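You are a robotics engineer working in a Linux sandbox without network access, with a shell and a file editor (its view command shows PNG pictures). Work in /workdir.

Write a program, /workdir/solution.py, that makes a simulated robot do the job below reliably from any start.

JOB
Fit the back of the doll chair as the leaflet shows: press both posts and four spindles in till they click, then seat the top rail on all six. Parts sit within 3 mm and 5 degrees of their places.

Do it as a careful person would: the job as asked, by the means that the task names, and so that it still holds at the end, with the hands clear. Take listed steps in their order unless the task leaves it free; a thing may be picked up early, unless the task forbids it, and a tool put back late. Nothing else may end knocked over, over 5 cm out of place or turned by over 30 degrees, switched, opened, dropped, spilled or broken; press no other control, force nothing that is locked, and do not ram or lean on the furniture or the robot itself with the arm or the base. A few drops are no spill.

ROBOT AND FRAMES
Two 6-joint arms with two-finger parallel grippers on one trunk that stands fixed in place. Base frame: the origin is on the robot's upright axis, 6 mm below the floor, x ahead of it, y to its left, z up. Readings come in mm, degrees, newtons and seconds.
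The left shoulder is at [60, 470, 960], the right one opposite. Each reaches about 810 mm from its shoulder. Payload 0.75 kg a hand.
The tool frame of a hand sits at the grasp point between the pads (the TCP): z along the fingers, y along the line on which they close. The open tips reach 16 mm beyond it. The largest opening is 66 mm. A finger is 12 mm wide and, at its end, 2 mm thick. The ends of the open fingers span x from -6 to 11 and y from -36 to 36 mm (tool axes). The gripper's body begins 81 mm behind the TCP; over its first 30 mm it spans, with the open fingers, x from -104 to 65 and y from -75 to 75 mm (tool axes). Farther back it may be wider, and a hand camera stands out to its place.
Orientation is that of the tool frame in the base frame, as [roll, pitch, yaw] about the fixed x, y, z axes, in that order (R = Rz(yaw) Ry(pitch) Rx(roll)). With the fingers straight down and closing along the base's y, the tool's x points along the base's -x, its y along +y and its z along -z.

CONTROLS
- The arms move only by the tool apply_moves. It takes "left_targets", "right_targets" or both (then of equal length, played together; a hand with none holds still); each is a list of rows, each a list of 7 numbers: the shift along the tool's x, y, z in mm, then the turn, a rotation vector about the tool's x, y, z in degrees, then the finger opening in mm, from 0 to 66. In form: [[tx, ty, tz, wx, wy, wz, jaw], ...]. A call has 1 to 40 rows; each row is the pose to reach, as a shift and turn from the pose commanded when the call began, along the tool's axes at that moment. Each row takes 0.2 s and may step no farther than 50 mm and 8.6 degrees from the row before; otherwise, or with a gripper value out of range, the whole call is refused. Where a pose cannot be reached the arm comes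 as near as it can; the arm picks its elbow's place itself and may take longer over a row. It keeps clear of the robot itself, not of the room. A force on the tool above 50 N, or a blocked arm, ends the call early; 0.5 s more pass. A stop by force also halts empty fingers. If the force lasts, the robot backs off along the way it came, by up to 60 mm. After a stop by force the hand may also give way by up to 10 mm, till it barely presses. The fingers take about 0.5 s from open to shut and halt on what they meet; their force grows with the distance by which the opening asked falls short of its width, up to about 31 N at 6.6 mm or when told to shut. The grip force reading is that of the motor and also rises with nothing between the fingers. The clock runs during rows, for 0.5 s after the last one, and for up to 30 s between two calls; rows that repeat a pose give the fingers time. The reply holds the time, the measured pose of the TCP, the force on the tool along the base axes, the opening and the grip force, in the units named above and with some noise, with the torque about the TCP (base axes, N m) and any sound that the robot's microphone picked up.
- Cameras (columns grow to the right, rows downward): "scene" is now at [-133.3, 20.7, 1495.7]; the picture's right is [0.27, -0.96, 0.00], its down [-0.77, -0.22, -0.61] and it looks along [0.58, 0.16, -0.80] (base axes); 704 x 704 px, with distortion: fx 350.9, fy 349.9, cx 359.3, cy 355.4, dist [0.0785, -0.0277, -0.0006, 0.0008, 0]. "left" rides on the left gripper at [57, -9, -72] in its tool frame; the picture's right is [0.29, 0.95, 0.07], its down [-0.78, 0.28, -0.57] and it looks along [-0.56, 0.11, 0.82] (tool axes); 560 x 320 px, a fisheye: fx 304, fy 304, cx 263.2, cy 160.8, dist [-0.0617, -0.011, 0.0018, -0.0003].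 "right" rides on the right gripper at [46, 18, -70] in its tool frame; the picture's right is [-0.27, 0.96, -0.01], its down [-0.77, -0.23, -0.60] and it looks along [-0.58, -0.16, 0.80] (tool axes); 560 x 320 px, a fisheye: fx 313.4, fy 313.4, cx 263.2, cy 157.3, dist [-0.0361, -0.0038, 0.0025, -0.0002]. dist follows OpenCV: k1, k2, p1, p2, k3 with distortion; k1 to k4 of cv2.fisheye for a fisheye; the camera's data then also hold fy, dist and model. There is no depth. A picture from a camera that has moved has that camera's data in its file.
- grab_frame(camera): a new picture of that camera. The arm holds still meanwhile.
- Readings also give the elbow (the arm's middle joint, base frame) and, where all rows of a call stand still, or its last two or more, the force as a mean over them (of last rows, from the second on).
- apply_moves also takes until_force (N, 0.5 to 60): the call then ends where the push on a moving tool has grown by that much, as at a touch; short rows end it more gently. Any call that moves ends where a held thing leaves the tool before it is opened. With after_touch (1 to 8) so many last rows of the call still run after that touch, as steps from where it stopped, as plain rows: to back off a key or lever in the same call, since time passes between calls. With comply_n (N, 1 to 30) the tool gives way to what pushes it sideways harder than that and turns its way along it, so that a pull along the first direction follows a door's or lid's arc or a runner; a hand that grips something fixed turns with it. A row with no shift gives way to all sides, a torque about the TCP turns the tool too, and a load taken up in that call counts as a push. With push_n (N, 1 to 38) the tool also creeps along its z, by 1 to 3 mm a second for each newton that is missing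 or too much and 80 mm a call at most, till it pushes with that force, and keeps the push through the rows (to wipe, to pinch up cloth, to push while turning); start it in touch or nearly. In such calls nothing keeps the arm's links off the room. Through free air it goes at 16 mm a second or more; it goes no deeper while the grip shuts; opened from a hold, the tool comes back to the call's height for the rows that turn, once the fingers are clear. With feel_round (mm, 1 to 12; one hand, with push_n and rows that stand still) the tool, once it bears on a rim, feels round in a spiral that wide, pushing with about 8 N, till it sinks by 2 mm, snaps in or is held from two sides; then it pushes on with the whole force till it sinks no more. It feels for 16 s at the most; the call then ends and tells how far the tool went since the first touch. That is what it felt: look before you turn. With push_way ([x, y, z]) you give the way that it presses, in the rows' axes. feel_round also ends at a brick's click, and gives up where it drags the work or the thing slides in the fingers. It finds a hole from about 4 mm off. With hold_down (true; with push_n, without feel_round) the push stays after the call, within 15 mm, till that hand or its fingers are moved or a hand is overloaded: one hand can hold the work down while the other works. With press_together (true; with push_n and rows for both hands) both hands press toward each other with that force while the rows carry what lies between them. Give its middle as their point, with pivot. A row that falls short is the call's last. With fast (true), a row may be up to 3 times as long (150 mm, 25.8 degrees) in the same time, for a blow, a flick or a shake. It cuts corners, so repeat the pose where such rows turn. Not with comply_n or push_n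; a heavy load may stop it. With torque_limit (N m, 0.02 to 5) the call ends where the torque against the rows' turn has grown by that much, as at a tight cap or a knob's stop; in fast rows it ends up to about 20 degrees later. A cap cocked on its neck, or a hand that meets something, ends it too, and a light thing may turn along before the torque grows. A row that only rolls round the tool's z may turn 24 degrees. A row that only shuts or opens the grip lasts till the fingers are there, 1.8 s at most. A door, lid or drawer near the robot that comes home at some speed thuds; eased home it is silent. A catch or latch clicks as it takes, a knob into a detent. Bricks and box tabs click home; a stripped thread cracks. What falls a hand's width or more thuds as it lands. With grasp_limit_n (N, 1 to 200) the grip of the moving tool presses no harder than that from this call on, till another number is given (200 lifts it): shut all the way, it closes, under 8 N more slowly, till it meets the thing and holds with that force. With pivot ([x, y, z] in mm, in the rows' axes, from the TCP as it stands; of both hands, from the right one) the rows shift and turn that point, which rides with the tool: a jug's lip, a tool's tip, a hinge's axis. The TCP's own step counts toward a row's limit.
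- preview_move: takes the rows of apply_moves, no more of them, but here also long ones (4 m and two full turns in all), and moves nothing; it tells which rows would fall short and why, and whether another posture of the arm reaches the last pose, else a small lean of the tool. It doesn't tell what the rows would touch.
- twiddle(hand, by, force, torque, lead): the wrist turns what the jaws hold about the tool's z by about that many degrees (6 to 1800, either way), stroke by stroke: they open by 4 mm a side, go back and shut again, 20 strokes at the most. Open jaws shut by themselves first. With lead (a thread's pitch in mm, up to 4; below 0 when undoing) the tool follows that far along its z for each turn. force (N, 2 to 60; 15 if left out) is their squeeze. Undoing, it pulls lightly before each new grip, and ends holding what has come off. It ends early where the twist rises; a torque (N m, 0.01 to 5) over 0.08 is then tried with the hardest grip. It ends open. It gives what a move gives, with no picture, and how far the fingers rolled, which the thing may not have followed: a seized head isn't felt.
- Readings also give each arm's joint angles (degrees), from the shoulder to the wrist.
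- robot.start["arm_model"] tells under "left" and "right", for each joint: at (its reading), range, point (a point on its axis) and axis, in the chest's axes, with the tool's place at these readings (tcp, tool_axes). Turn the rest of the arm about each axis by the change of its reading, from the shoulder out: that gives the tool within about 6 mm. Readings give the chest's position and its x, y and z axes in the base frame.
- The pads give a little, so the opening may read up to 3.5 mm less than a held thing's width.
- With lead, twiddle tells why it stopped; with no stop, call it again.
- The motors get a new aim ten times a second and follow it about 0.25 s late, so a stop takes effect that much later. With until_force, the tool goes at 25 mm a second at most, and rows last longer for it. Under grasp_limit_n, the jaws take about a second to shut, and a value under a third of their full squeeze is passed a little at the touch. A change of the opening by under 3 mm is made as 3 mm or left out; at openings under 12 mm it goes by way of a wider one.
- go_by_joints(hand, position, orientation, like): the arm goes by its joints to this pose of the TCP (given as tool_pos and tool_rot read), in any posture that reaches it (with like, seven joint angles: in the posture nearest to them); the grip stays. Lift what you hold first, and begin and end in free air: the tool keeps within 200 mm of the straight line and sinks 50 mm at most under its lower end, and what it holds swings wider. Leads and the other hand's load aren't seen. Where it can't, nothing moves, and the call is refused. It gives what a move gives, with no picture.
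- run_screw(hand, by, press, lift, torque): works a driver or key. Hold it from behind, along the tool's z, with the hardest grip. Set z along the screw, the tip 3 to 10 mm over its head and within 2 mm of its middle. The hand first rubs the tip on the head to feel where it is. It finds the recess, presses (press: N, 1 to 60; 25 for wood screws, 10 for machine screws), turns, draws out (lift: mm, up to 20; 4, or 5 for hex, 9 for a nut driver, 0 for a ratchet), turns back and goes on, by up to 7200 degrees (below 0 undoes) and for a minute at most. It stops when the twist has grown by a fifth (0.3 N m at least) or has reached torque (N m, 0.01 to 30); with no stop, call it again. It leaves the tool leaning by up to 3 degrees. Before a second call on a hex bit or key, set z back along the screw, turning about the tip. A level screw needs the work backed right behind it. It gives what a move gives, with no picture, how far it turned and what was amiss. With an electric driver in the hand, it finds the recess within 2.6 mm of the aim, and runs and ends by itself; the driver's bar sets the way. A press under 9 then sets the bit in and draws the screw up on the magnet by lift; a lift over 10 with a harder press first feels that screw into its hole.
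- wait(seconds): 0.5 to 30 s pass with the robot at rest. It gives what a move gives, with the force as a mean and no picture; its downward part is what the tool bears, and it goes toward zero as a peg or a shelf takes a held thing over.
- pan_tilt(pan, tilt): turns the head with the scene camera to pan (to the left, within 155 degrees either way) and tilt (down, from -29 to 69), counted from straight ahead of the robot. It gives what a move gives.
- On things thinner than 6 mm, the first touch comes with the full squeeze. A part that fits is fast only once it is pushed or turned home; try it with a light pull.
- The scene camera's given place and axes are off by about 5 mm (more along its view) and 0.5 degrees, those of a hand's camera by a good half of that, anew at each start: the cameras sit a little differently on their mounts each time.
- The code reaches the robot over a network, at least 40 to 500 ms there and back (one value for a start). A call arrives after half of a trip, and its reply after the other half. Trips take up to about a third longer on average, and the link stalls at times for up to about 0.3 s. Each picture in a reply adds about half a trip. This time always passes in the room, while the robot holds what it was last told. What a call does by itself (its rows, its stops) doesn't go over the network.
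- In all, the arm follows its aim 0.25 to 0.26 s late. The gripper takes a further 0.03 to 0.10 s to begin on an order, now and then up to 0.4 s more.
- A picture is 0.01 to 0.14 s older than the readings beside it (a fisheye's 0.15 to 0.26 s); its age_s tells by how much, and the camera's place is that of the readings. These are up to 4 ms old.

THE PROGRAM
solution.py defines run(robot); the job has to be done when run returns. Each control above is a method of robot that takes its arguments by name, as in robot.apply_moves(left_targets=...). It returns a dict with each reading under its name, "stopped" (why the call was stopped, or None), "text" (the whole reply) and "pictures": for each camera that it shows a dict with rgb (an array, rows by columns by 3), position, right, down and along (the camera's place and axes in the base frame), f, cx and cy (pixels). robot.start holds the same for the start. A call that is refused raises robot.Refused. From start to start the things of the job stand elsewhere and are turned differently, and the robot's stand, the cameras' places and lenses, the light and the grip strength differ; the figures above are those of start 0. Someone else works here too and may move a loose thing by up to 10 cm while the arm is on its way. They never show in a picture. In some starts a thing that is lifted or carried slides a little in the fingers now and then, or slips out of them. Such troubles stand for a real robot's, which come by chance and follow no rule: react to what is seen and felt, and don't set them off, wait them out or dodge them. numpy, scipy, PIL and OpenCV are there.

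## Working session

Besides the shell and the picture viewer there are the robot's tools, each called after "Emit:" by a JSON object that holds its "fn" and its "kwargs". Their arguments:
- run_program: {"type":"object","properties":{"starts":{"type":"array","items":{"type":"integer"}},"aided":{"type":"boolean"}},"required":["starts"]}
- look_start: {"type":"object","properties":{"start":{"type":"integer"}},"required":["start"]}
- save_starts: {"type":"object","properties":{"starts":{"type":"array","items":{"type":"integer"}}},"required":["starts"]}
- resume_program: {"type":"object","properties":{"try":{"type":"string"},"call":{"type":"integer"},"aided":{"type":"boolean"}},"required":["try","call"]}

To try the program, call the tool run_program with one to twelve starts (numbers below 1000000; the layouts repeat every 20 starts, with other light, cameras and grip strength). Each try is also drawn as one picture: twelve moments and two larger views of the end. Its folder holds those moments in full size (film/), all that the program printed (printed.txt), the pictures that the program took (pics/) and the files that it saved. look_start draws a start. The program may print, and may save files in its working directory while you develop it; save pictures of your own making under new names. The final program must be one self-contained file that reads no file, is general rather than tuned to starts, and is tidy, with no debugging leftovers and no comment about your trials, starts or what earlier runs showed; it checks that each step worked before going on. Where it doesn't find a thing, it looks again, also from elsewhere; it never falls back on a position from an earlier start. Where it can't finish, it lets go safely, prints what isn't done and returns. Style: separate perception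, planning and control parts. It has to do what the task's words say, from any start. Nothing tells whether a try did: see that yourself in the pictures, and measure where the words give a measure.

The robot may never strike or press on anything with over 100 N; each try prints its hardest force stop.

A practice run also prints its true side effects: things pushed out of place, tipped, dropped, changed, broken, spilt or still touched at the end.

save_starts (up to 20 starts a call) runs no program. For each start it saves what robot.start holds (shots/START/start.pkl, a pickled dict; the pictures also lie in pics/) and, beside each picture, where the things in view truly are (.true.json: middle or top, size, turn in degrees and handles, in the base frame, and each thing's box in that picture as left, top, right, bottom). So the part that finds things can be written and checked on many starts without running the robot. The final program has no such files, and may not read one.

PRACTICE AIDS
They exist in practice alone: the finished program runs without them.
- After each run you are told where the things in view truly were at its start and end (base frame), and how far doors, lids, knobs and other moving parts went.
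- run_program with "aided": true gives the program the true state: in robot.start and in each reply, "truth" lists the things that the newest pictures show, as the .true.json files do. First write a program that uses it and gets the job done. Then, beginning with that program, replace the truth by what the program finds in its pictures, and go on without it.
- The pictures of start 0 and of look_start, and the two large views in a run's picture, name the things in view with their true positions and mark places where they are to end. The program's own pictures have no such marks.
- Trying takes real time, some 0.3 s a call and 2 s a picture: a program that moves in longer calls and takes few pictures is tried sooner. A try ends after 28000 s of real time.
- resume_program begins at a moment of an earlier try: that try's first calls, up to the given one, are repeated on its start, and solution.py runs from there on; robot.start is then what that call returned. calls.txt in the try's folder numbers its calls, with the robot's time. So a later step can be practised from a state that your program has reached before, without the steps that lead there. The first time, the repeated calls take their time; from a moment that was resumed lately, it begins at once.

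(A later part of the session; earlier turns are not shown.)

View /workdir/v/rail_weak.png

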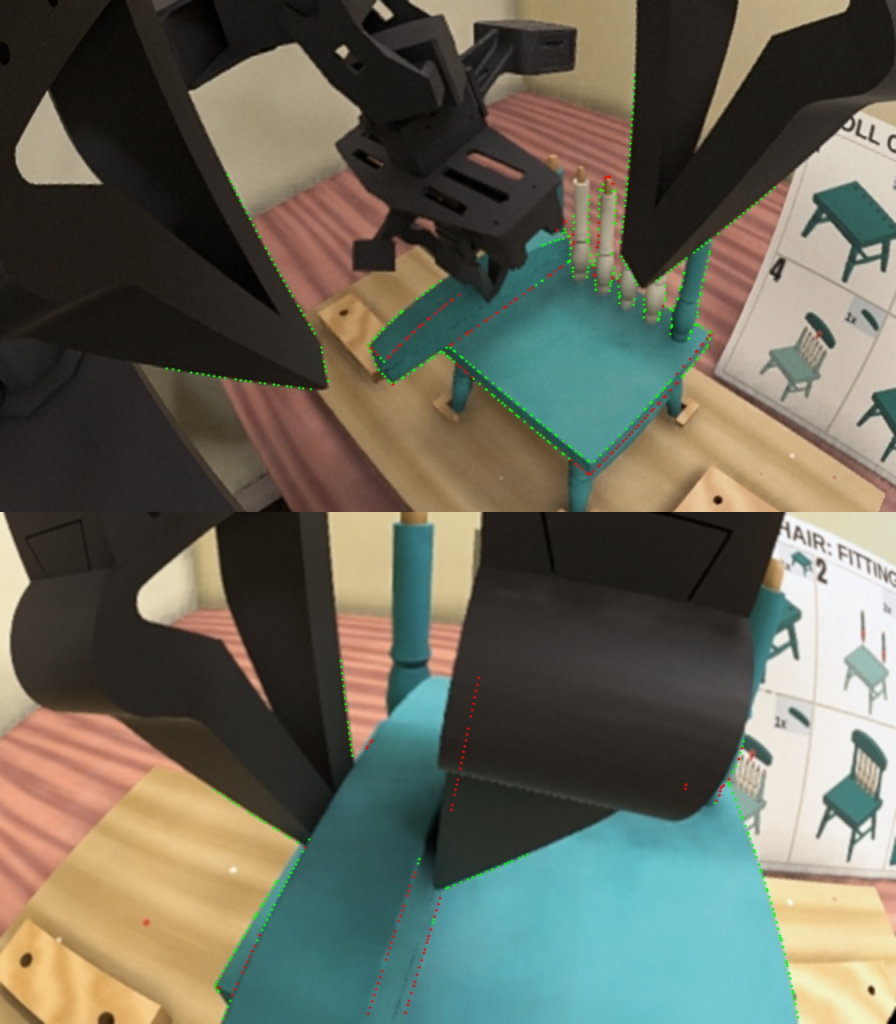

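Emit:
{"fn": "run_program", "kwargs": {"starts": [42005,43001,44019,45005,46009,47018,48000,49003,50006,51007,52012,53013]}}

```text
start 42005: the program ran to its end; ended at 703 s after 318 calls; force stops 0; side effects: none; picture: runs/021_start42005/film.png
truly, at the start (base frame, mm): top rail middle [484.0, 136.0, 781.0], turned 24.0 degrees; back post middle [400.0, 216.0, 824.0], turned 14.0 degrees; back post middle [385.0, 143.0, 824.0], turned -126.0 degrees; spindle middle [317.0, -186.0, 824.0], turned 158.0 degrees; spindle middle [302.0, -259.0, 824.0], turned -170.0 degrees; spindle middle [408.0, -205.0, 824.0], turned -55.0 degrees; spindle middle [393.0, -278.0, 824.0], turned 5.0 degrees; doll chair middle [431.0, -48.0, 814.0], turned -102.0 degrees; chair work board middle [413.0, -44.0, 761.0], turned -102.0 degrees; chair leaflet middle [611.0, -368.0, 871.0], turned -100.0 degrees
truly, at the end (base frame, mm): top rail middle [485.0, -58.0, 977.0], turned -102.0 degrees; back post middle [497.0, 3.0, 913.0], turned -17.0 degrees; back post middle [472.0, -121.0, 913.0], turned 164.0 degrees; spindle middle [477.0, -94.0, 913.0], turned -175.0 degrees; spindle middle [487.0, -47.0, 913.0], turned 143.0 degrees; spindle middle [482.0, -71.0, 913.0], turned -124.0 degrees; spindle middle [492.0, -23.0, 913.0], turned -32.0 degrees; chair leaflet middle [611.0, -368.0, 871.0], turned -100.0 degrees; doll chair middle [431.0, -48.0, 815.0], turned -102.0 degrees
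All six sticks have clicked home and the top rail is seated.
END calls 318 t 703.1 cpu 82

start 43001: the program ran to its end; ended at 683 s after 364 calls; force stops 0; side effects: none; picture: runs/021_start43001/film.png
truly, at the start (base frame, mm): top rail middle [506.0, 186.0, 775.0], turned -78.0 degrees; back post middle [399.0, 273.0, 820.0], turned -152.0 degrees; back post middle [385.0, 197.0, 820.0], turned -21.0 degrees; spindle middle [322.0, -145.0, 820.0], turned 35.0 degrees; spindle middle [308.0, -222.0, 820.0], turned -28.0 degrees; spindle middle [417.0, -163.0, 820.0], turned -92.0 degrees; spindle middle [403.0, -239.0, 820.0], turned -133.0 degrees; doll chair middle [437.0, 0.0, 810.0], turned -100.0 degrees; chair work board middle [418.0, 4.0, 754.0], turned -100.0 degrees; chair leaflet middle [654.0, -339.0, 867.0], turned -100.0 degrees
truly, at the end (base frame, mm): top rail middle [493.0, -10.0, 979.0], turned -101.0 degrees; back post middle [481.0, -75.0, 912.0], turned -135.0 degrees; back post middle [505.0, 55.0, 912.0], turned 19.0 degrees; spindle middle [486.0, -47.0, 912.0], turned 66.0 degrees; spindle middle [495.0, 2.0, 912.0], turned -60.0 degrees; spindle middle [490.0, -22.0, 912.0], turned -148.0 degrees; spindle middle [500.0, 27.0, 912.0], turned 157.0 degrees; chair leaflet middle [654.0, -339.0, 867.0], turned -100.0 degrees; doll chair middle [437.0, 0.0, 810.0], turned -100.0 degrees
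All six sticks have clicked home and the top rail is seated.
END calls 364 t 683.0 cpu 83

start 44019: the program ran to its end; ended at 770 s after 370 calls; force stops 0; side effects: none; picture: runs/021_start44019/film.png
truly, at the start (base frame, mm): top rail middle [460.0, 256.0, 770.0], turned 53.0 degrees; back post middle [349.0, 318.0, 815.0], turned -114.0 degrees; back post middle [357.0, 241.0, 815.0], turned 116.0 degrees; spindle middle [393.0, -104.0, 815.0], turned -39.0 degrees; spindle middle [401.0, -181.0, 815.0], turned -40.0 degrees; spindle middle [489.0, -94.0, 815.0], turned -103.0 degrees; spindle middle [497.0, -171.0, 815.0], turned -19.0 degrees; doll chair middle [463.0, 68.0, 805.0], turned -84.0 degrees; folded teal t-shirt middle [577.0, -636.0, 760.0]; folded teal t-shirt middle [585.0, -634.0, 741.0]; chair work board middle [443.0, 66.0, 750.0], turned -84.0 degrees
truly, at the end (base frame, mm): top rail middle [519.0, 73.0, 974.0], turned 96.0 degrees; back post middle [525.0, 9.0, 907.0], turned -58.0 degrees; back post middle [511.0, 139.0, 907.0], turned -170.0 degrees; spindle middle [522.0, 36.0, 907.0], turned -32.0 degrees; spindle middle [514.0, 111.0, 907.0], turned -91.0 degrees; spindle middle [520.0, 61.0, 907.0], turned -156.0 degrees; spindle middle [517.0, 86.0, 907.0], turned -67.0 degrees; doll chair middle [463.0, 68.0, 805.0], turned -84.0 degrees
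All six sticks have clicked home and the top rail is seated.
END calls 370 t 770.3 cpu 92

start 45005: the program ran to its end; ended at 611 s after 300 calls; force stops 0; side effects: none; picture: runs/021_start45005/film.png
truly, at the start (base frame, mm): top rail middle [484.0, 136.0, 781.0], turned 24.0 degrees; back post middle [400.0, 216.0, 824.0], turned 14.0 degrees; back post middle [385.0, 143.0, 824.0], turned -126.0 degrees; spindle middle [317.0, -186.0, 824.0], turned 158.0 degrees; spindle middle [302.0, -259.0, 824.0], turned -170.0 degrees; spindle middle [408.0, -205.0, 824.0], turned -55.0 degrees; spindle middle [393.0, -278.0, 824.0], turned 5.0 degrees; doll chair middle [431.0, -48.0, 814.0], turned -102.0 degrees; chair work board middle [413.0, -44.0, 761.0], turned -102.0 degrees; chair leaflet middle [611.0, -368.0, 871.0], turned -100.0 degrees
truly, at the end (base frame, mm): top rail middle [499.0, 68.0, 772.0], turned 18.0 degrees; back post middle [497.0, 3.0, 913.0], turned -54.0 degrees; back post middle [471.0, -121.0, 913.0], turned 164.0 degrees; spindle middle [477.0, -94.0, 913.0], turned -176.0 degrees; spindle middle [487.0, -47.0, 913.0], turned 143.0 degrees; spindle middle [482.0, -70.0, 913.0], turned -129.0 degrees; spindle middle [492.0, -23.0, 913.0], turned -31.0 degrees; chair leaflet middle [611.0, -368.0, 871.0], turned -100.0 degrees; doll chair middle [431.0, -48.0, 815.0], turned -102.0 degrees; chair work board middle [413.0, -44.0, 761.0], turned -102.0 degrees
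Trouble: stopped in row 7 (left hand): the held thing left the tool; the commanded pose is now the measured one.
Trouble: top rail is not between the fingers.
Trouble: top rail is not where it was.
Trouble: no hand can get at top rail and bring it to its place.
Trouble: no hand can get at top rail and bring it to its place.
Trouble: no hand can get at top rail and bring it to its place.
Trouble: no hand can get at top rail and bring it to its place.
Not fitted: top rail.
END calls 300 t 611.2 cpu 76

start 46009: the program ran to its end; ended at 641 s after 326 calls; force stops 0; side effects: none; picture: runs/021_start46009/film.png
truly, at the start (base frame, mm): top rail middle [450.0, 289.0, 786.0], turned 87.0 degrees; back post middle [322.0, 334.0, 831.0], turned -154.0 degrees; back post middle [337.0, 258.0, 831.0], turned 124.0 degrees; spindle middle [402.0, -83.0, 831.0], turned 143.0 degrees; spindle middle [417.0, -159.0, 831.0], turned 67.0 degrees; spindle middle [497.0, -65.0, 831.0], turned 156.0 degrees; spindle middle [511.0, -141.0, 831.0], turned 113.0 degrees; doll chair middle [456.0, 94.0, 820.0], turned -79.0 degrees; folded teal t-shirt middle [585.0, -576.0, 776.0]; folded teal t-shirt middle [592.0, -572.0, 756.0]; chair work board middle [438.0, 91.0, 765.0], turned -79.0 degrees
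truly, at the end (base frame, mm): top rail middle [512.0, 104.0, 989.0], turned 101.0 degrees; back post middle [524.0, 40.0, 922.0], turned -97.0 degrees; back post middle [499.0, 169.0, 922.0], turned -179.0 degrees; spindle middle [505.0, 142.0, 922.0], turned 167.0 degrees; spindle middle [509.0, 117.0, 922.0], turned 118.0 degrees; spindle middle [519.0, 68.0, 922.0], turned 69.0 degrees; spindle middle [514.0, 92.0, 922.0], turned 63.0 degrees; doll chair middle [457.0, 94.0, 821.0], turned -79.0 degrees
All six sticks have clicked home and the top rail is seated.
END calls 326 t 640.8 cpu 62

start 47018: the program ran to its end; ended at 671 s after 334 calls; force stops 0; side effects: none; picture: runs/021_start47018/film.png
truly, at the start (base frame, mm): top rail middle [451.0, 201.0, 769.0], turned -63.0 degrees; back post middle [353.0, 267.0, 814.0], turned 77.0 degrees; back post middle [341.0, 191.0, 814.0], turned -90.0 degrees; spindle middle [283.0, -147.0, 814.0], turned -179.0 degrees; spindle middle [271.0, -222.0, 814.0], turned -85.0 degrees; spindle middle [377.0, -163.0, 814.0], turned -88.0 degrees; spindle middle [365.0, -238.0, 814.0], turned 97.0 degrees; doll chair middle [395.0, -2.0, 804.0], turned -100.0 degrees; chair work board middle [376.0, 2.0, 749.0], turned -100.0 degrees; chair leaflet middle [612.0, -312.0, 862.0], turned -94.0 degrees
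truly, at the end (base frame, mm): top rail middle [450.0, -12.0, 971.0], turned -100.0 degrees; back post middle [439.0, -75.0, 904.0], turned 91.0 degrees; back post middle [461.0, 53.0, 904.0], turned -141.0 degrees; spindle middle [452.0, 1.0, 904.0], turned -157.0 degrees; spindle middle [456.0, 26.0, 904.0], turned -117.0 degrees; spindle middle [444.0, -48.0, 904.0], turned 171.0 degrees; spindle middle [448.0, -23.0, 904.0], turned 31.0 degrees; chair leaflet middle [612.0, -312.0, 862.0], turned -94.0 degrees; doll chair middle [395.0, -2.0, 804.0], turned -100.0 degrees
All six sticks have clicked home and the top rail is seated.
END calls 334 t 670.5 cpu 82

start 48000: the program ran to its end; ended at 556 s after 264 calls; force stops 0; side effects: none; picture: runs/021_start48000/film.png
truly, at the start (base frame, mm): top rail middle [431.0, 339.0, 785.0], turned 84.0 degrees; back post middle [310.0, 364.0, 829.0], turned 92.0 degrees; back post middle [330.0, 290.0, 829.0], turned -105.0 degrees; spindle middle [417.0, -43.0, 829.0], turned 2.0 degrees; spindle middle [436.0, -117.0, 829.0], turned 164.0 degrees; spindle middle [509.0, -19.0, 829.0], turned 107.0 degrees; spindle middle [528.0, -93.0, 829.0], turned 23.0 degrees; doll chair middle [459.0, 136.0, 819.0], turned -75.0 degrees; folded teal t-shirt middle [597.0, -524.0, 775.0]; chair work board middle [440.0, 131.0, 764.0], turned -75.0 degrees; folded teal t-shirt middle [605.0, -522.0, 756.0]
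truly, at the end (base frame, mm): top rail middle [512.0, 149.0, 987.0], turned 105.0 degrees; back post middle [529.0, 87.0, 920.0], turned 152.0 degrees; back post middle [496.0, 213.0, 920.0], turned -71.0 degrees; spindle middle [522.0, 114.0, 920.0], turned 2.0 degrees; spindle middle [509.0, 162.0, 920.0], turned -175.0 degrees; spindle middle [516.0, 138.0, 920.0], turned 84.0 degrees; spindle middle [503.0, 186.0, 920.0], turned 74.0 degrees; doll chair middle [459.0, 136.0, 820.0], turned -75.0 degrees; chair work board middle [440.0, 131.0, 764.0], turned -75.0 degrees
All six sticks have clicked home and the top rail is seated.
END calls 264 t 555.7 cpu 54

start 49003: the program ran to its end; ended at 644 s after 334 calls; force stops 0; side effects: none; picture: runs/021_start49003/film.png
truly, at the start (base frame, mm): top rail middle [523.0, 164.0, 776.0], turned -66.0 degrees; back post middle [391.0, 249.0, 822.0], turned -1.0 degrees; back post middle [388.0, 170.0, 822.0], turned 45.0 degrees; spindle middle [375.0, -186.0, 822.0], turned 179.0 degrees; spindle middle [373.0, -265.0, 822.0], turned 76.0 degrees; spindle middle [474.0, -189.0, 822.0], turned 115.0 degrees; spindle middle [471.0, -268.0, 822.0], turned 163.0 degrees; doll chair middle [470.0, -21.0, 812.0], turned -92.0 degrees; chair work board middle [450.0, -20.0, 755.0], turned -92.0 degrees
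truly, at the end (base frame, mm): top rail middle [528.0, -24.0, 985.0], turned -92.0 degrees; back post middle [530.0, 44.0, 916.0], turned -45.0 degrees; back post middle [525.0, -90.0, 916.0], turned -8.0 degrees; spindle middle [527.0, -36.0, 916.0], turned 133.0 degrees; spindle middle [528.0, -10.0, 916.0], turned 66.0 degrees; spindle middle [526.0, -62.0, 916.0], turned 30.0 degrees; spindle middle [529.0, 15.0, 916.0], turned 97.0 degrees; doll chair middle [470.0, -21.0, 812.0], turned -92.0 degrees
All six sticks have clicked home and the top rail is seated.
END calls 334 t 644.3 cpu 73

start 50006: the program ran to its end; ended at 714 s after 333 calls; force stops 0; side effects: none; picture: runs/021_start50006/film.png
truly, at the start (base frame, mm): top rail middle [518.0, 294.0, 788.0], turned -87.0 degrees; back post middle [407.0, 360.0, 833.0], turned -179.0 degrees; back post middle [411.0, 282.0, 833.0], turned -85.0 degrees; spindle middle [428.0, -70.0, 833.0], turned 45.0 degrees; spindle middle [432.0, -149.0, 833.0], turned -157.0 degrees; spindle middle [526.0, -66.0, 833.0], turned 168.0 degrees; spindle middle [530.0, -144.0, 833.0], turned -118.0 degrees; folded teal t-shirt middle [512.0, -600.0, 777.0]; doll chair middle [508.0, 100.0, 823.0], turned -87.0 degrees; folded teal t-shirt middle [518.0, -594.0, 757.0]; chair work board middle [489.0, 99.0, 767.0], turned -87.0 degrees
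truly, at the end (base frame, mm): top rail middle [565.0, 102.0, 994.0], turned -87.0 degrees; back post middle [568.0, 36.0, 926.0], turned -166.0 degrees; back post middle [562.0, 169.0, 926.0], turned -46.0 degrees; spindle middle [563.0, 141.0, 926.0], turned 66.0 degrees; spindle middle [567.0, 65.0, 926.0], turned -123.0 degrees; spindle middle [564.0, 116.0, 926.0], turned -157.0 degrees; spindle middle [566.0, 90.0, 926.0], turned -169.0 degrees; doll chair middle [508.0, 100.0, 823.0], turned -87.0 degrees
All six sticks have clicked home and the top rail is seated.
END calls 333 t 713.8 cpu 75

start 51007: the program ran to its end; ended at 1172 s after 401 calls; force stops 0; side effects: none; picture: runs/021_start51007/film.png
truly, at the start (base frame, mm): top rail middle [447.0, 258.0, 782.0], turned 3.0 degrees; back post middle [319.0, 309.0, 825.0], turned 100.0 degrees; back post middle [330.0, 235.0, 825.0], turned 149.0 degrees; spindle middle [382.0, -97.0, 825.0], turned 70.0 degrees; spindle middle [393.0, -171.0, 825.0], turned 60.0 degrees; spindle middle [474.0, -83.0, 825.0], turned 68.0 degrees; spindle middle [486.0, -157.0, 825.0], turned -48.0 degrees; doll chair middle [441.0, 73.0, 815.0], turned -81.0 degrees; chair work board middle [422.0, 70.0, 762.0], turned -81.0 degrees; folded teal t-shirt middle [478.0, -637.0, 773.0]; folded teal t-shirt middle [486.0, -633.0, 753.0]
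truly, at the end (base frame, mm): top rail middle [447.0, 258.0, 782.0], turned 3.0 degrees; back post middle [504.0, 18.0, 914.0], turned 166.0 degrees; back post middle [484.0, 144.0, 914.0], turned -142.0 degrees; spindle middle [382.0, -97.0, 825.0], turned 68.0 degrees; spindle middle [488.0, 117.0, 914.0], turned 6.0 degrees; spindle middle [496.0, 69.0, 914.0], turned 2.0 degrees; spindle middle [492.0, 93.0, 914.0], turned -77.0 degrees; doll chair middle [441.0, 73.0, 816.0], turned -81.0 degrees
Trouble: spindle 1 is not between the fingers.
Trouble: spindle 1 is not where it was.
Trouble: spindle 1 is not where it was.
Trouble: spindle 1 is not where it was.
Trouble: spindle 1 is not where it was.
Trouble: spindle 1 is not where it was.
Trouble: no hand can get at spindle 1 and bring it to its place.
Not fitted: spindle 1, top rail.
END calls 401 t 1172.1 cpu 166

start 52012: the program ran to its end; ended at 717 s after 381 calls; force stops 0; side effects: none; picture: runs/021_start52012/film.png
truly, at the start (base frame, mm): top rail middle [623.0, 240.0, 770.0], turned 88.0 degrees; back post middle [506.0, 331.0, 814.0], turned -153.0 degrees; back post middle [491.0, 257.0, 814.0], turned -157.0 degrees; spindle middle [425.0, -76.0, 814.0], turned 49.0 degrees; spindle middle [410.0, -150.0, 814.0], turned 83.0 degrees; spindle middle [517.0, -95.0, 814.0], turned -159.0 degrees; spindle middle [503.0, -169.0, 814.0], turned 113.0 degrees; doll chair middle [539.0, 64.0, 804.0], turned -101.0 degrees; folded teal t-shirt middle [337.0, -617.0, 761.0]; folded teal t-shirt middle [345.0, -619.0, 741.0]; chair work board middle [521.0, 68.0, 750.0], turned -101.0 degrees
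truly, at the end (base frame, mm): top rail middle [594.0, 54.0, 969.0], turned 79.0 degrees; back post middle [581.0, -9.0, 904.0], turned -126.0 degrees; back post middle [606.0, 117.0, 904.0], turned -141.0 degrees; spindle middle [600.0, 90.0, 904.0], turned 76.0 degrees; spindle middle [586.0, 18.0, 904.0], turned 101.0 degrees; spindle middle [591.0, 42.0, 904.0], turned 133.0 degrees; spindle middle [596.0, 66.0, 904.0], turned 59.0 degrees; doll chair middle [540.0, 64.0, 804.0], turned -101.0 degrees
All six sticks have clicked home and the top rail is seated.
END calls 381 t 717.4 cpu 79

start 53013: the program ran to its end; ended at 699 s after 373 calls; force stops 0; side effects: none; picture: runs/021_start53013/film.png
truly, at the start (base frame, mm): top rail middle [509.0, 245.0, 778.0], turned -144.0 degrees; back post middle [391.0, 271.0, 822.0], turned 150.0 degrees; back post middle [397.0, 197.0, 822.0], turned -99.0 degrees; spindle middle [427.0, -138.0, 822.0], turned 104.0 degrees; spindle middle [433.0, -212.0, 822.0], turned 143.0 degrees; spindle middle [520.0, -130.0, 822.0], turned 29.0 degrees; spindle middle [526.0, -204.0, 822.0], turned 111.0 degrees; doll chair middle [497.0, 28.0, 812.0], turned -85.0 degrees; chair work board middle [478.0, 26.0, 758.0], turned -85.0 degrees
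truly, at the end (base frame, mm): top rail middle [551.0, 32.0, 975.0], turned 95.0 degrees; back post middle [556.0, -31.0, 911.0], turned 170.0 degrees; back post middle [545.0, 95.0, 911.0], turned -146.0 degrees; spindle middle [552.0, 20.0, 911.0], turned 65.0 degrees; spindle middle [547.0, 68.0, 911.0], turned 91.0 degrees; spindle middle [554.0, -4.0, 911.0], turned -51.0 degrees; spindle middle [550.0, 44.0, 911.0], turned 67.0 degrees; doll chair middle [497.0, 27.0, 812.0], turned -85.0 degrees
All six sticks have clicked home and the top rail is seated.
END calls 373 t 699.1 cpu 77
```

```bash
cd /workdir && f=runs/021_start51007/trace.txt; n=$(grep -n '!!' $f | head -1 | cut -d: -f1); sed -n "$((n-22)),$((n+75))p" $f | sed 's/^ *//' | grep -vE "^(> travel|= True|> slide|> go_home|SLOW)" | cut -c1-190
```

```text
> approach Step(spindle 1,h4,left,z72 y0 d22 c9.5) [#226 t529]
#227 r 23 t 535.9 F [9.4, 5.5, 5.9] gap 15.5 z 1114.5  
#228 l 2 t 537.5 F [8.32, -4.94, 4.02] gap 36.0 z 1110.8  
#229 l 29 t 544.3 F [-0.3, -1.3, 3.4] gap 36.0 z 895.4  
#230 left kit fit 307/323 s14.3 board [437.3  70.3 865.7] 7.7 0.9811 chair [-0.3 -0.4 -0. ] (0.4s)
#230 left spindle 1 fit 74/78 s5.3  (0.1s)
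#231 l 11 t 548.8 F [-5.7, 16.2, 6.1] gap 36.0 z 860.9  
#232 left kit fit 54/66 s11.0 board [420.5  56.5 865.7] 8.4 0.9809 chair [-0.5 -0.4 -0.2] (0.2s)
#232 left spindle 1 fit 69/126 s19.6  (0.2s)
#233 l 5 t 552.0 F [0.2, -2.1, 4.3] gap 36.0 z 861.3  
> settle left [362.3 -98.1 855.6] .. 1.0 4 [#233 t552]
#234 l 2 t 553.4 F [-3.8, 16.8, 3.1] gap 36.0 z 861.5  
> pick_up left spindle 1 [#234 t553]
#235 l 2 t 555.0 F [-2.96, 17.2, 4.98] gap 0.0 z 861.3  
!! Trouble('spindle 1 is not between the fingers')
> recover [#235 t555]
#236 l 3 t 556.6 F [-1.33, 6.41, 0.76] gap 0.0 z 860.9  
#237 l 2 t 558.2 F [-0.38, 1.58, -0.24] gap 8.0 z 860.9  
#238 r 3 t 559.8 F [-0.57, -0.59, 1.7] gap 15.5 z 1114.4  
> advance [#238 t560]
> review [#238 t560]
#239 scene check 6 fit 288/317 s16.4
> spot_loose_parts [#239 t560]
> find_part spindle 1 [432.0, 63.8, 865.7] 450 [#239 t560]
#239 scene check 1 fit 51/54 s13.0
> locate spindle 1 [#239 t560]
> peer_at [226.5, -336.8, 748.2] [#239 t560]
#240 l 31 t 568.7 F [9.7, -5.4, 4.1] gap 8.0 z 1108.4  
#241 r 2 t 570.7 F [-1.73, -1.35, 0.36] gap 65.8 z 1113.2  
#242 r 27 t 577.2 F [0.6, 1.7, 4.3] gap 65.8 z 948.3  
= right
> inspect right spindle 1 [226.5, -336.8, 748.2] 40 [#242 t577]
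#243 right kit None board [431.8  63.7 865.7] 7.9 0.9805 chair [-0.5 -0.6 -0.1] (0.0s)
> find_part spindle 1 [226.5, -336.8, 748.2] 40 [#243 t577]
= False
= False
> make_way [#243 t577]
#244 r 27 t 584.5 F [0.0, 2.8, -7.3] gap 65.8 z 1113.0  
> find_part spindle 1 [431.8, 63.7, 865.7] 600 [#245 t584]
> peer_at [226.1, -335.0, 748.2] [#245 t584]
#246 r 27 t 592.6 F [1.3, 1.5, 4.4] gap 65.8 z 949.9  
= right
> inspect right spindle 1 [226.1, -335.0, 748.2] 40 [#246 t593]
#247 right kit None board [432.   63.7 865.7] 7.8 0.9805 chair [-0.5 -0.6 -0.1] (0.0s)
> find_part spindle 1 [226.1, -335.0, 748.2] 40 [#247 t593]
= False
= False
> peer_at [394.1, 266.3, 760.5] [#247 t593]
#248 r 27 t 600.0 F [0.7, 1.7, -6.7] gap 65.8 z 1112.3  
#249 l 2 t 602.0 F [8.85, -3.95, 5.69] gap 65.6 z 1108.0  
#250 l 15 t 606.0 F [0.4, 1.2, 6.1] gap 65.6 z 895.8  
= left
> inspect left spindle 1 [394.1, 266.3, 760.5] 220 [#250 t606]
#251 left kit fit 146/155 s9.1 board [445.3  69.7 865.7] 9.1 0.9805 chair [-0.5 -0.6 -0.1] (0.3s)
> find_part spindle 1 [394.1, 266.3, 760.5] 220 [#251 t606]
> peer_at [493.1, 454.2, 748.2] [#251 t606]
#252 l 19 t 614.7 F [-8.6, -1.6, 0.1] gap 65.6 z 886.9  
= left
#253 left kit None board [445.   69.9 865.7] 9.2 0.9805 chair [-0.5 -0.6 -0.1] (0.0s)
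#253 left spindle 1 False  miss [[49.7, 285.0, -105.9]] lean [ 6.7 56.9] doubt 2.91 (0.1s)
= False
> peer_at [466.6, -125.3, 760.5] [#253 t615]
#254 l 15 t 619.7 F [2.4, -0.4, -6.4] gap 65.6 z 1111.2  
```

View /workdir/runs/021_start45005/film.png

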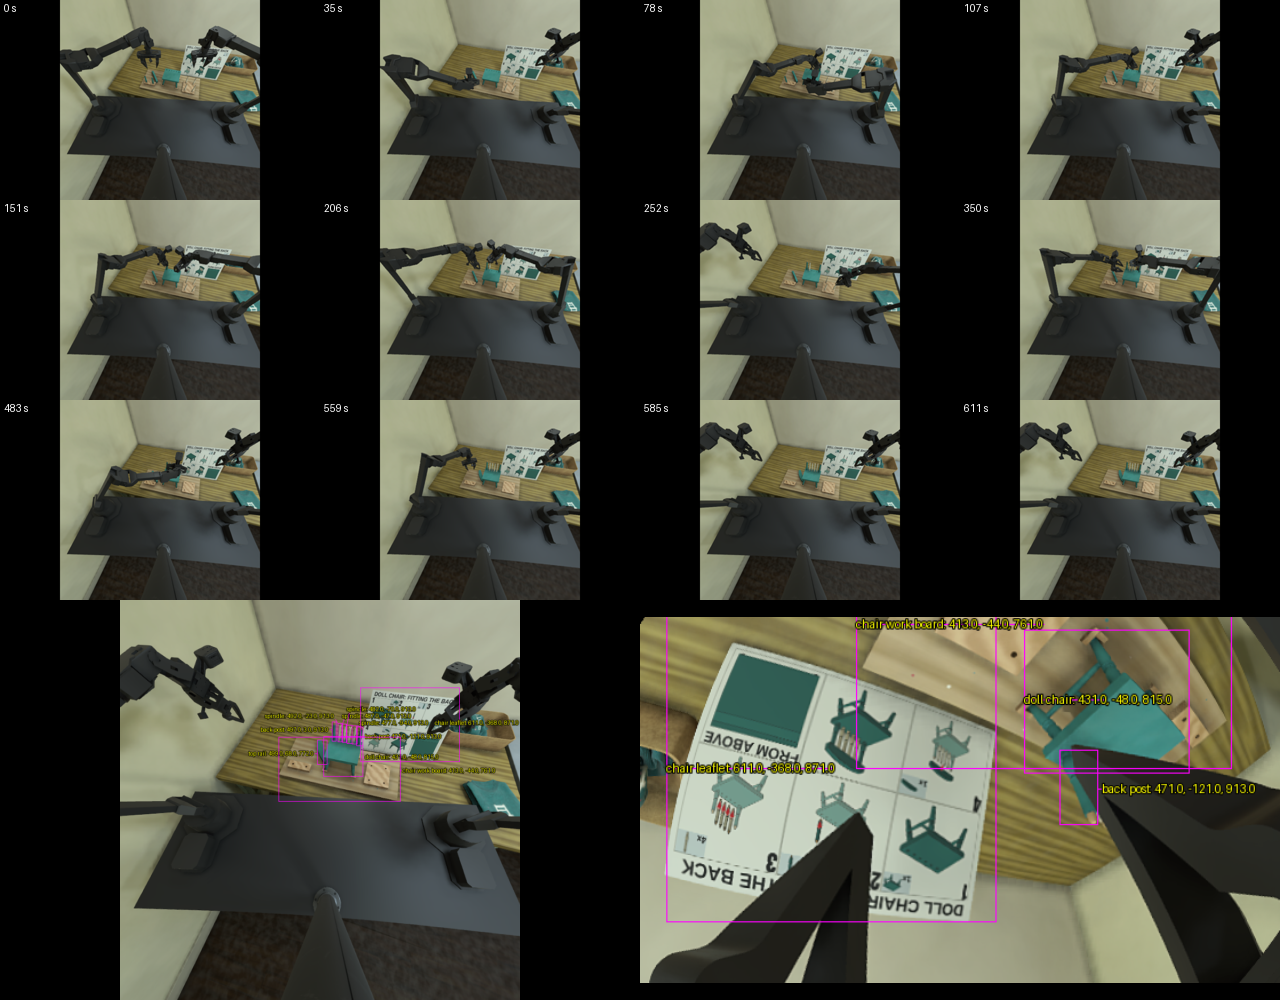

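```bash
cd /workdir && f=runs/021_start51007/trace.txt; grep -E " kit |scene check" $f | sed 's/^ *//' | awk '{n=substr($1,2)+0; if (n<=239) print}' | cut -c1-95 | awk 'NR<6 || NR%5==0 || /s[0-9][0-9]\./' ; python - <<'E'
import cv2,numpy as np
d='/workdir/runs/021_start51007/'
ims=[cv2.imread(d+f) for f in ('o230_left.jpg','o232_left.jpg')]
cv2.imwrite('/workdir/v/badfit.png',cv2.resize(np.vstack(ims),None,fx=.8,fy=.8,interpolation=cv2.INTER_AREA))
E
```

```text
#5 right kit fit 240/276 s10.0 board [444.2  71.3 858.1] 9.0 0.9910 chair [ 0.6 -0.1  0. ] (0.9
#8 left kit fit 318/329 s13.1 board [441.9  70.1 863. ] 9.0 0.9854 chair [ 0.6 -0.1  0. ] (1.0s
#9 scene check 7 fit 297/346 s2.4
#9 scene check 1 fit 69/75 s0.1
#12 left kit fit 206/226 s7.4 board [440.7  70.5 865.6] 8.8 0.9797 chair [ 0.4 -0.1  0.1] (0.7s
#25 right kit fit 166/173 s3.5 board [442.4  70.5 865. ] 8.8 0.9814 chair [ 0.3 -0.1  0.1] (0.1
#51 scene check 1 fit 70/76 s0.1
#63 left kit fit 253/272 s4.7 board [442.5  70.9 865.7] 8.9 0.9802 chair [ 0.1 -0.2  0. ] (0.4s
#76 right kit fit 124/155 s0.8 board [442.5  70.6 865.9] 8.9 0.9806 chair [ 0.1 -0.4  0. ] (0.3
#102 right kit fit 250/288 s2.8 board [442.5  70.5 866.1] 8.9 0.9806 chair [-0.  -0.2  0.1] (0.
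#119 left kit fit 217/233 s7.1 board [443.   70.8 865.8] 9.0 0.9808 chair [-0.1 -0.4  0. ] (0.4
#145 right kit fit 284/300 s2.3 board [442.8  70.6 865.7] 8.9 0.9807 chair [-0.3 -0.2 -0. ] (0.
#159 left kit fit 248/294 s6.5 board [442.8  70.5 865.8] 8.9 0.9808 chair [-0.1 -0.1  0. ] (0.5
#185 right kit fit 212/247 s8.7 board [442.7  70.5 865.7] 8.9 0.9806 chair [-0.2 -0.1  0. ] (0.
#202 left kit fit 374/404 s11.3 board [442.8  70.5 865.8] 8.9 0.9809 chair [-0.2 -0.3 -0. ] (0.
#230 left kit fit 307/323 s14.3 board [437.3  70.3 865.7] 7.7 0.9811 chair [-0.3 -0.4 -0. ] (0.
#232 left kit fit 54/66 s11.0 board [420.5  56.5 865.7] 8.4 0.9809 chair [-0.5 -0.4 -0.2] (0.2s
#239 scene check 6 fit 288/317 s16.4
#239 scene check 1 fit 51/54 s13.0
```

View /workdir/v/badfit.png

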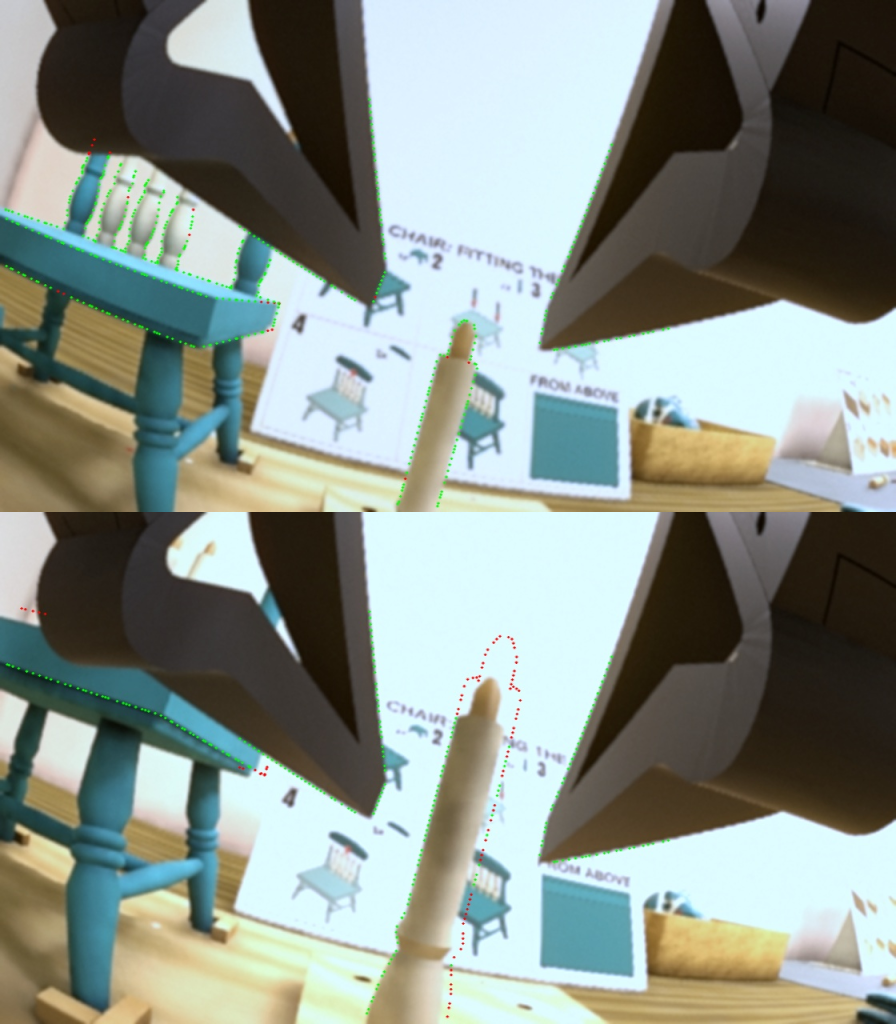

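```bash
cd /workdir && f=runs/021_start45005/trace.txt; n=$(grep -n '!!' $f | head -1 | cut -d: -f1); sed -n "$((n-32)),$((n+80))p" $f | sed 's/^ *//' | grep -vE "^(> travel|= True|> slide|> go_home|SLOW|> review|> spot|> advance|= left|= right)| kit |scene check" | cut -c1-170; echo; grep -B12 -m1 '!!' runs/017_start2/trace.txt | sed 's/^ *//' | cut -c1-170
```

```text
#247 l 15 t 502.2 F [1.1, -2.0, 4.3] gap 66.0 z 912.4  
#248 left top rail fit 179/185 s3.7  miss [[-93.3, 221.9, -201.5], [11.7, 168.3, -201.5]] lean [ 0.2 -0.3] doubt 0.90 (0.0s)
> approach Step(top rail,r6,left,z27 y0 d74 c11.6) [#248 t502]
#249 l 2 t 505.2 F [1.08, -2.02, 4.61] gap 46.0 z 912.0  
#250 l 23 t 510.5 F [-21.3, 13.2, -0.4] gap 46.0 z 866.2  
#251 left top rail fit 132/143 s0.7  miss [[-96.1, 218.8, -205.2], [8.9, 165.3, -202.4]] lean [-0.7 -1.1] doubt 3.03 (0.2s)
#252 l 13 t 514.5 F [2.9, -2.1, 2.9] gap 46.0 z 799.5  
#253 left top rail fit 192/209 s1.7  miss [[-94.5, 220.3, -203.0], [10.7, 166.5, -203.2]] lean [ 0.4 -0.4] doubt 1.66 (0.2s)
#254 l 7 t 517.1 F [-18.1, 11.4, 1.9] gap 46.0 z 792.3  
> settle left [484.8 131.  794.3] .. 1.0 4 [#254 t517]
> pick_up left top rail [#254 t517]
#255 l 2 t 518.4 F [-7.44, 4.63, 2.11] gap 17.7 z 792.5  
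#256 l 9 t 520.9 F [0.2, 0.4, -7.7] gap 17.7 z 827.8  
#257 left top rail fit 87/98 s0.9  pinch z27.4 y0.3 d-0.0 dip 73.8 0.4 miss [[-94.3, 221.3, -166.6], [10.7, 167.8, -166.3]] lean [ 0.5 -0.9] doubt 1.46 (0.1s)
> deliver left r6 [#257 t521]
> bring left r6 [-48.  40.   0.] [#257 t521]
#258 l 40 t 524.4 F [-1.2, 0.8, 0.4] gap 0.0 z 934.4 stopped in row 7 (left hand): the held thing left the tool; the commanded pose is now the measured one ['stopped in r
!! Trouble('stopped in row 7 (left hand): the held thing left the tool; the commanded pose is now the measured one')
> recover [#258 t524]
!! Trouble('top rail is not between the fingers')
> recover [#258 t524]
#259 l 3 t 525.6 F [-0.8, 0.52, -0.51] gap 0.0 z 934.4  
#260 l 2 t 527.0 F [1.55, -1.2, 0.76] gap 8.1 z 934.4  
#261 l 0 t 527.9 F [12.6, -9.2, 3.8] gap 8.1 z 932.6  
#262 r 3 t 529.2 F [-4.61, -2.08, -3.89] gap 66.0 z 1106.7  
> find_part top rail [435.0, -51.0, 867.6] 450 [#263 t529]
> locate top rail [#263 t529]
> peer_at [486.3, 153.8, 771.7] [#263 t529]
#264 l 2 t 531.7 F [12.84, -8.63, 3.13] gap 66.0 z 931.0  
#265 l 29 t 538.3 F [9.0, -6.4, -1.6] gap 66.0 z 903.9  
> inspect left top rail [486.3, 153.8, 771.7] 40 [#265 t538]
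> find_part top rail [486.3, 153.8, 771.7] 40 [#266 t538]
> peer_at [484.2, 152.7, 771.7] [#266 t538]
#267 l 15 t 544.0 F [-4.9, 6.6, 1.3] gap 66.0 z 901.6  
#268 left top rail fit 94/158 s1.2  miss [[-89.3, 226.7, -191.9], [16.7, 171.7, -192.2]] lean [-33.   46.8] doubt 1.06 (0.2s)
> approach Step(top rail,r6,left,z18 y-42 d0 c19.9) [#268 t544]
#269 l 2 t 547.1 F [-6.11, 8.52, -0.45] gap 58.0 z 901.2  
#270 l 19 t 551.7 F [-17.6, 10.6, -0.9] gap 58.0 z 852.7  
#271 left top rail fit 77/111 s0.3  miss [[-87.6, 228.6, -192.1], [18.2, 173.8, -195.0]] lean [-33.1  46.7] doubt 1.95 (0.1s)
#272 l 9 t 554.7 F [-8.5, 5.4, 3.9] gap 58.0 z 783.7  
#273 left top rail False  miss [[-87.6, 228.6, -192.1], [18.2, 173.8, -195.0]] lean [-33.1  46.7] doubt 1.95 (0.1s)
!! Trouble('top rail is not where it was')
> recover [#273 t555]
#274 l 3 t 556.5 F [-10.27, 6.72, -0.78] gap 58.0 z 785.9  
> back_off left [#274 t556]
#275 l 9 t 559.0 F [-0.4, 0.1, -6.9] gap 58.0 z 840.4  
#276 r 3 t 560.4 F [-4.09, -2.59, -2.89] gap 66.0 z 1103.2  
> find_part top rail [435.1, -51.2, 867.5] 450 [#277 t560]
> locate top rail [#277 t560]
> peer_at [498.5, 63.7, 771.7] [#277 t560]
#278 l 2 t 562.7 F [-1.69, 0.78, -5.99] gap 66.0 z 842.8  
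#279 l 25 t 568.5 F [10.6, -8.9, -0.2] gap 66.0 z 934.7  
> inspect left top rail [498.5, 63.7, 771.7] 40 [#279 t568]
> find_part top rail [498.5, 63.7, 771.7] 40 [#280 t568]
> peer_at [500.9, 64.4, 771.7] [#280 t568]
#281 l 15 t 575.3 F [3.6, -4.6, -4.8] gap 66.0 z 974.7  
#282 left top rail fit 71/118 s1.3  miss [[-59.2, 146.9, -191.8], [54.0, 80.3, -192.1]] lean [-27.9  50. ] doubt 0.79 (0.2s)

#26 r 11 t 67.5 F [12.7, 14.9, 6.5] gap 66.0 z 1072.0  
= True
#27 right kit fit 210/249 s13.9 board [413.  102.5 872.9] 6.1 1.0384 chair [ 0.3 -0.1  0.1] err [ 2.6 -3.8 -0.1] (0.3s)
#27 right post 1 False err [-0.  -2.1 19.8] tilt 0.3/1 pinch z56.0 y-0.0 d0.1 dip 54.7 0.2 miss [[-50.5, 27.9, 31.1]] lean [0.2 0.3] doubt 1.47 (0.1s)
= False
> watch right post 1 .. [#27 t68]
> travel right .. [#27 t68]
#28 r 11 t 72.0 F [-12.1, -10.1, -7.7] gap 66.0 z 1078.0  
= True
#29 right kit fit 262/279 s12.9 board [413.3 102.7 873.1] 6.2 1.0388 chair [ 0.2 -0.1  0.1] err [ 2.9 -3.6  0.1] (0.3s)
#29 right post 1 False err [ 0.3 -1.9 20. ] tilt 0.3/1 pinch z56.0 y-0.0 d0.1 dip 54.7 0.2 miss [[-50.5, 27.9, 31.1]] lean [0.2 0.3] doubt 1.46 (0.1s)
= False
!! Trouble('post 1 has shifted between the fingers')
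```

```bash
cd /workdir && python - <<'E'
import cv2,numpy as np
d='/workdir/runs/021_start45005/'
ims=[cv2.imread(d+f) for f in ('o268_left.jpg','o271_left.jpg','o273_left.jpg','o282_left.jpg')]
cv2.imwrite('/workdir/v/badfit.png',cv2.resize(np.vstack([np.hstack(ims[:2]),np.hstack(ims[2:])]),None,fx=.7,fy=.7,interpolation=cv2.INTER_AREA))
E
grep -n "left the tool" runs/*/trace.txt | grep -v '!!' | cut -c1-150;  grep -B8 -m1 'left the tool' runs/017_start2/trace.txt | sed 's/^ *//' | cut -c1-150
```

```text
runs/017_start2/trace.txt:688:          #284 l 23 t 535.6 F [-0.6, -1.0, -0.4] gap 0.0 z 954.6 stopped in row 7 (left hand): the held thing left the t
runs/021_start45005/trace.txt:617:          #258 l 40 t 524.4 F [-1.2, 0.8, 0.4] gap 0.0 z 934.4 stopped in row 7 (left hand): the held thing left the
> slide left [423.1 332.8 834.8] 0.8 [#281 t530]
#282 l 11 t 532.4 F [-1.0, 1.0, -9.3] gap 18.9 z 831.2  
#283 left kit None board [414.7 102.5 873.6] 6.2 1.0408 chair [0.  0.8 0.1] err [ 3.8 -2.8  1. ] (0.0s)
#283 left top rail fit 89/120 s16.0 err [ 3.6 -4.3  1.2] tilt 0.5/0 pinch z47.0 y-0.3 d-0.5 dip 65.5 0.0 miss [[-32.6, 217.5, -184.2], [-11.8, 219.2, 
> deliver left C [#283 t532]
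> bring left C [53.7  0.  93.9] [#283 t532]
> go_home right [#283 t532]
> travel left .. [#283 t532]
#284 l 23 t 535.6 F [-0.6, -1.0, -0.4] gap 0.0 z 954.6 stopped in row 7 (left hand): the held thing left the tool; the commanded pose is now the measu
```

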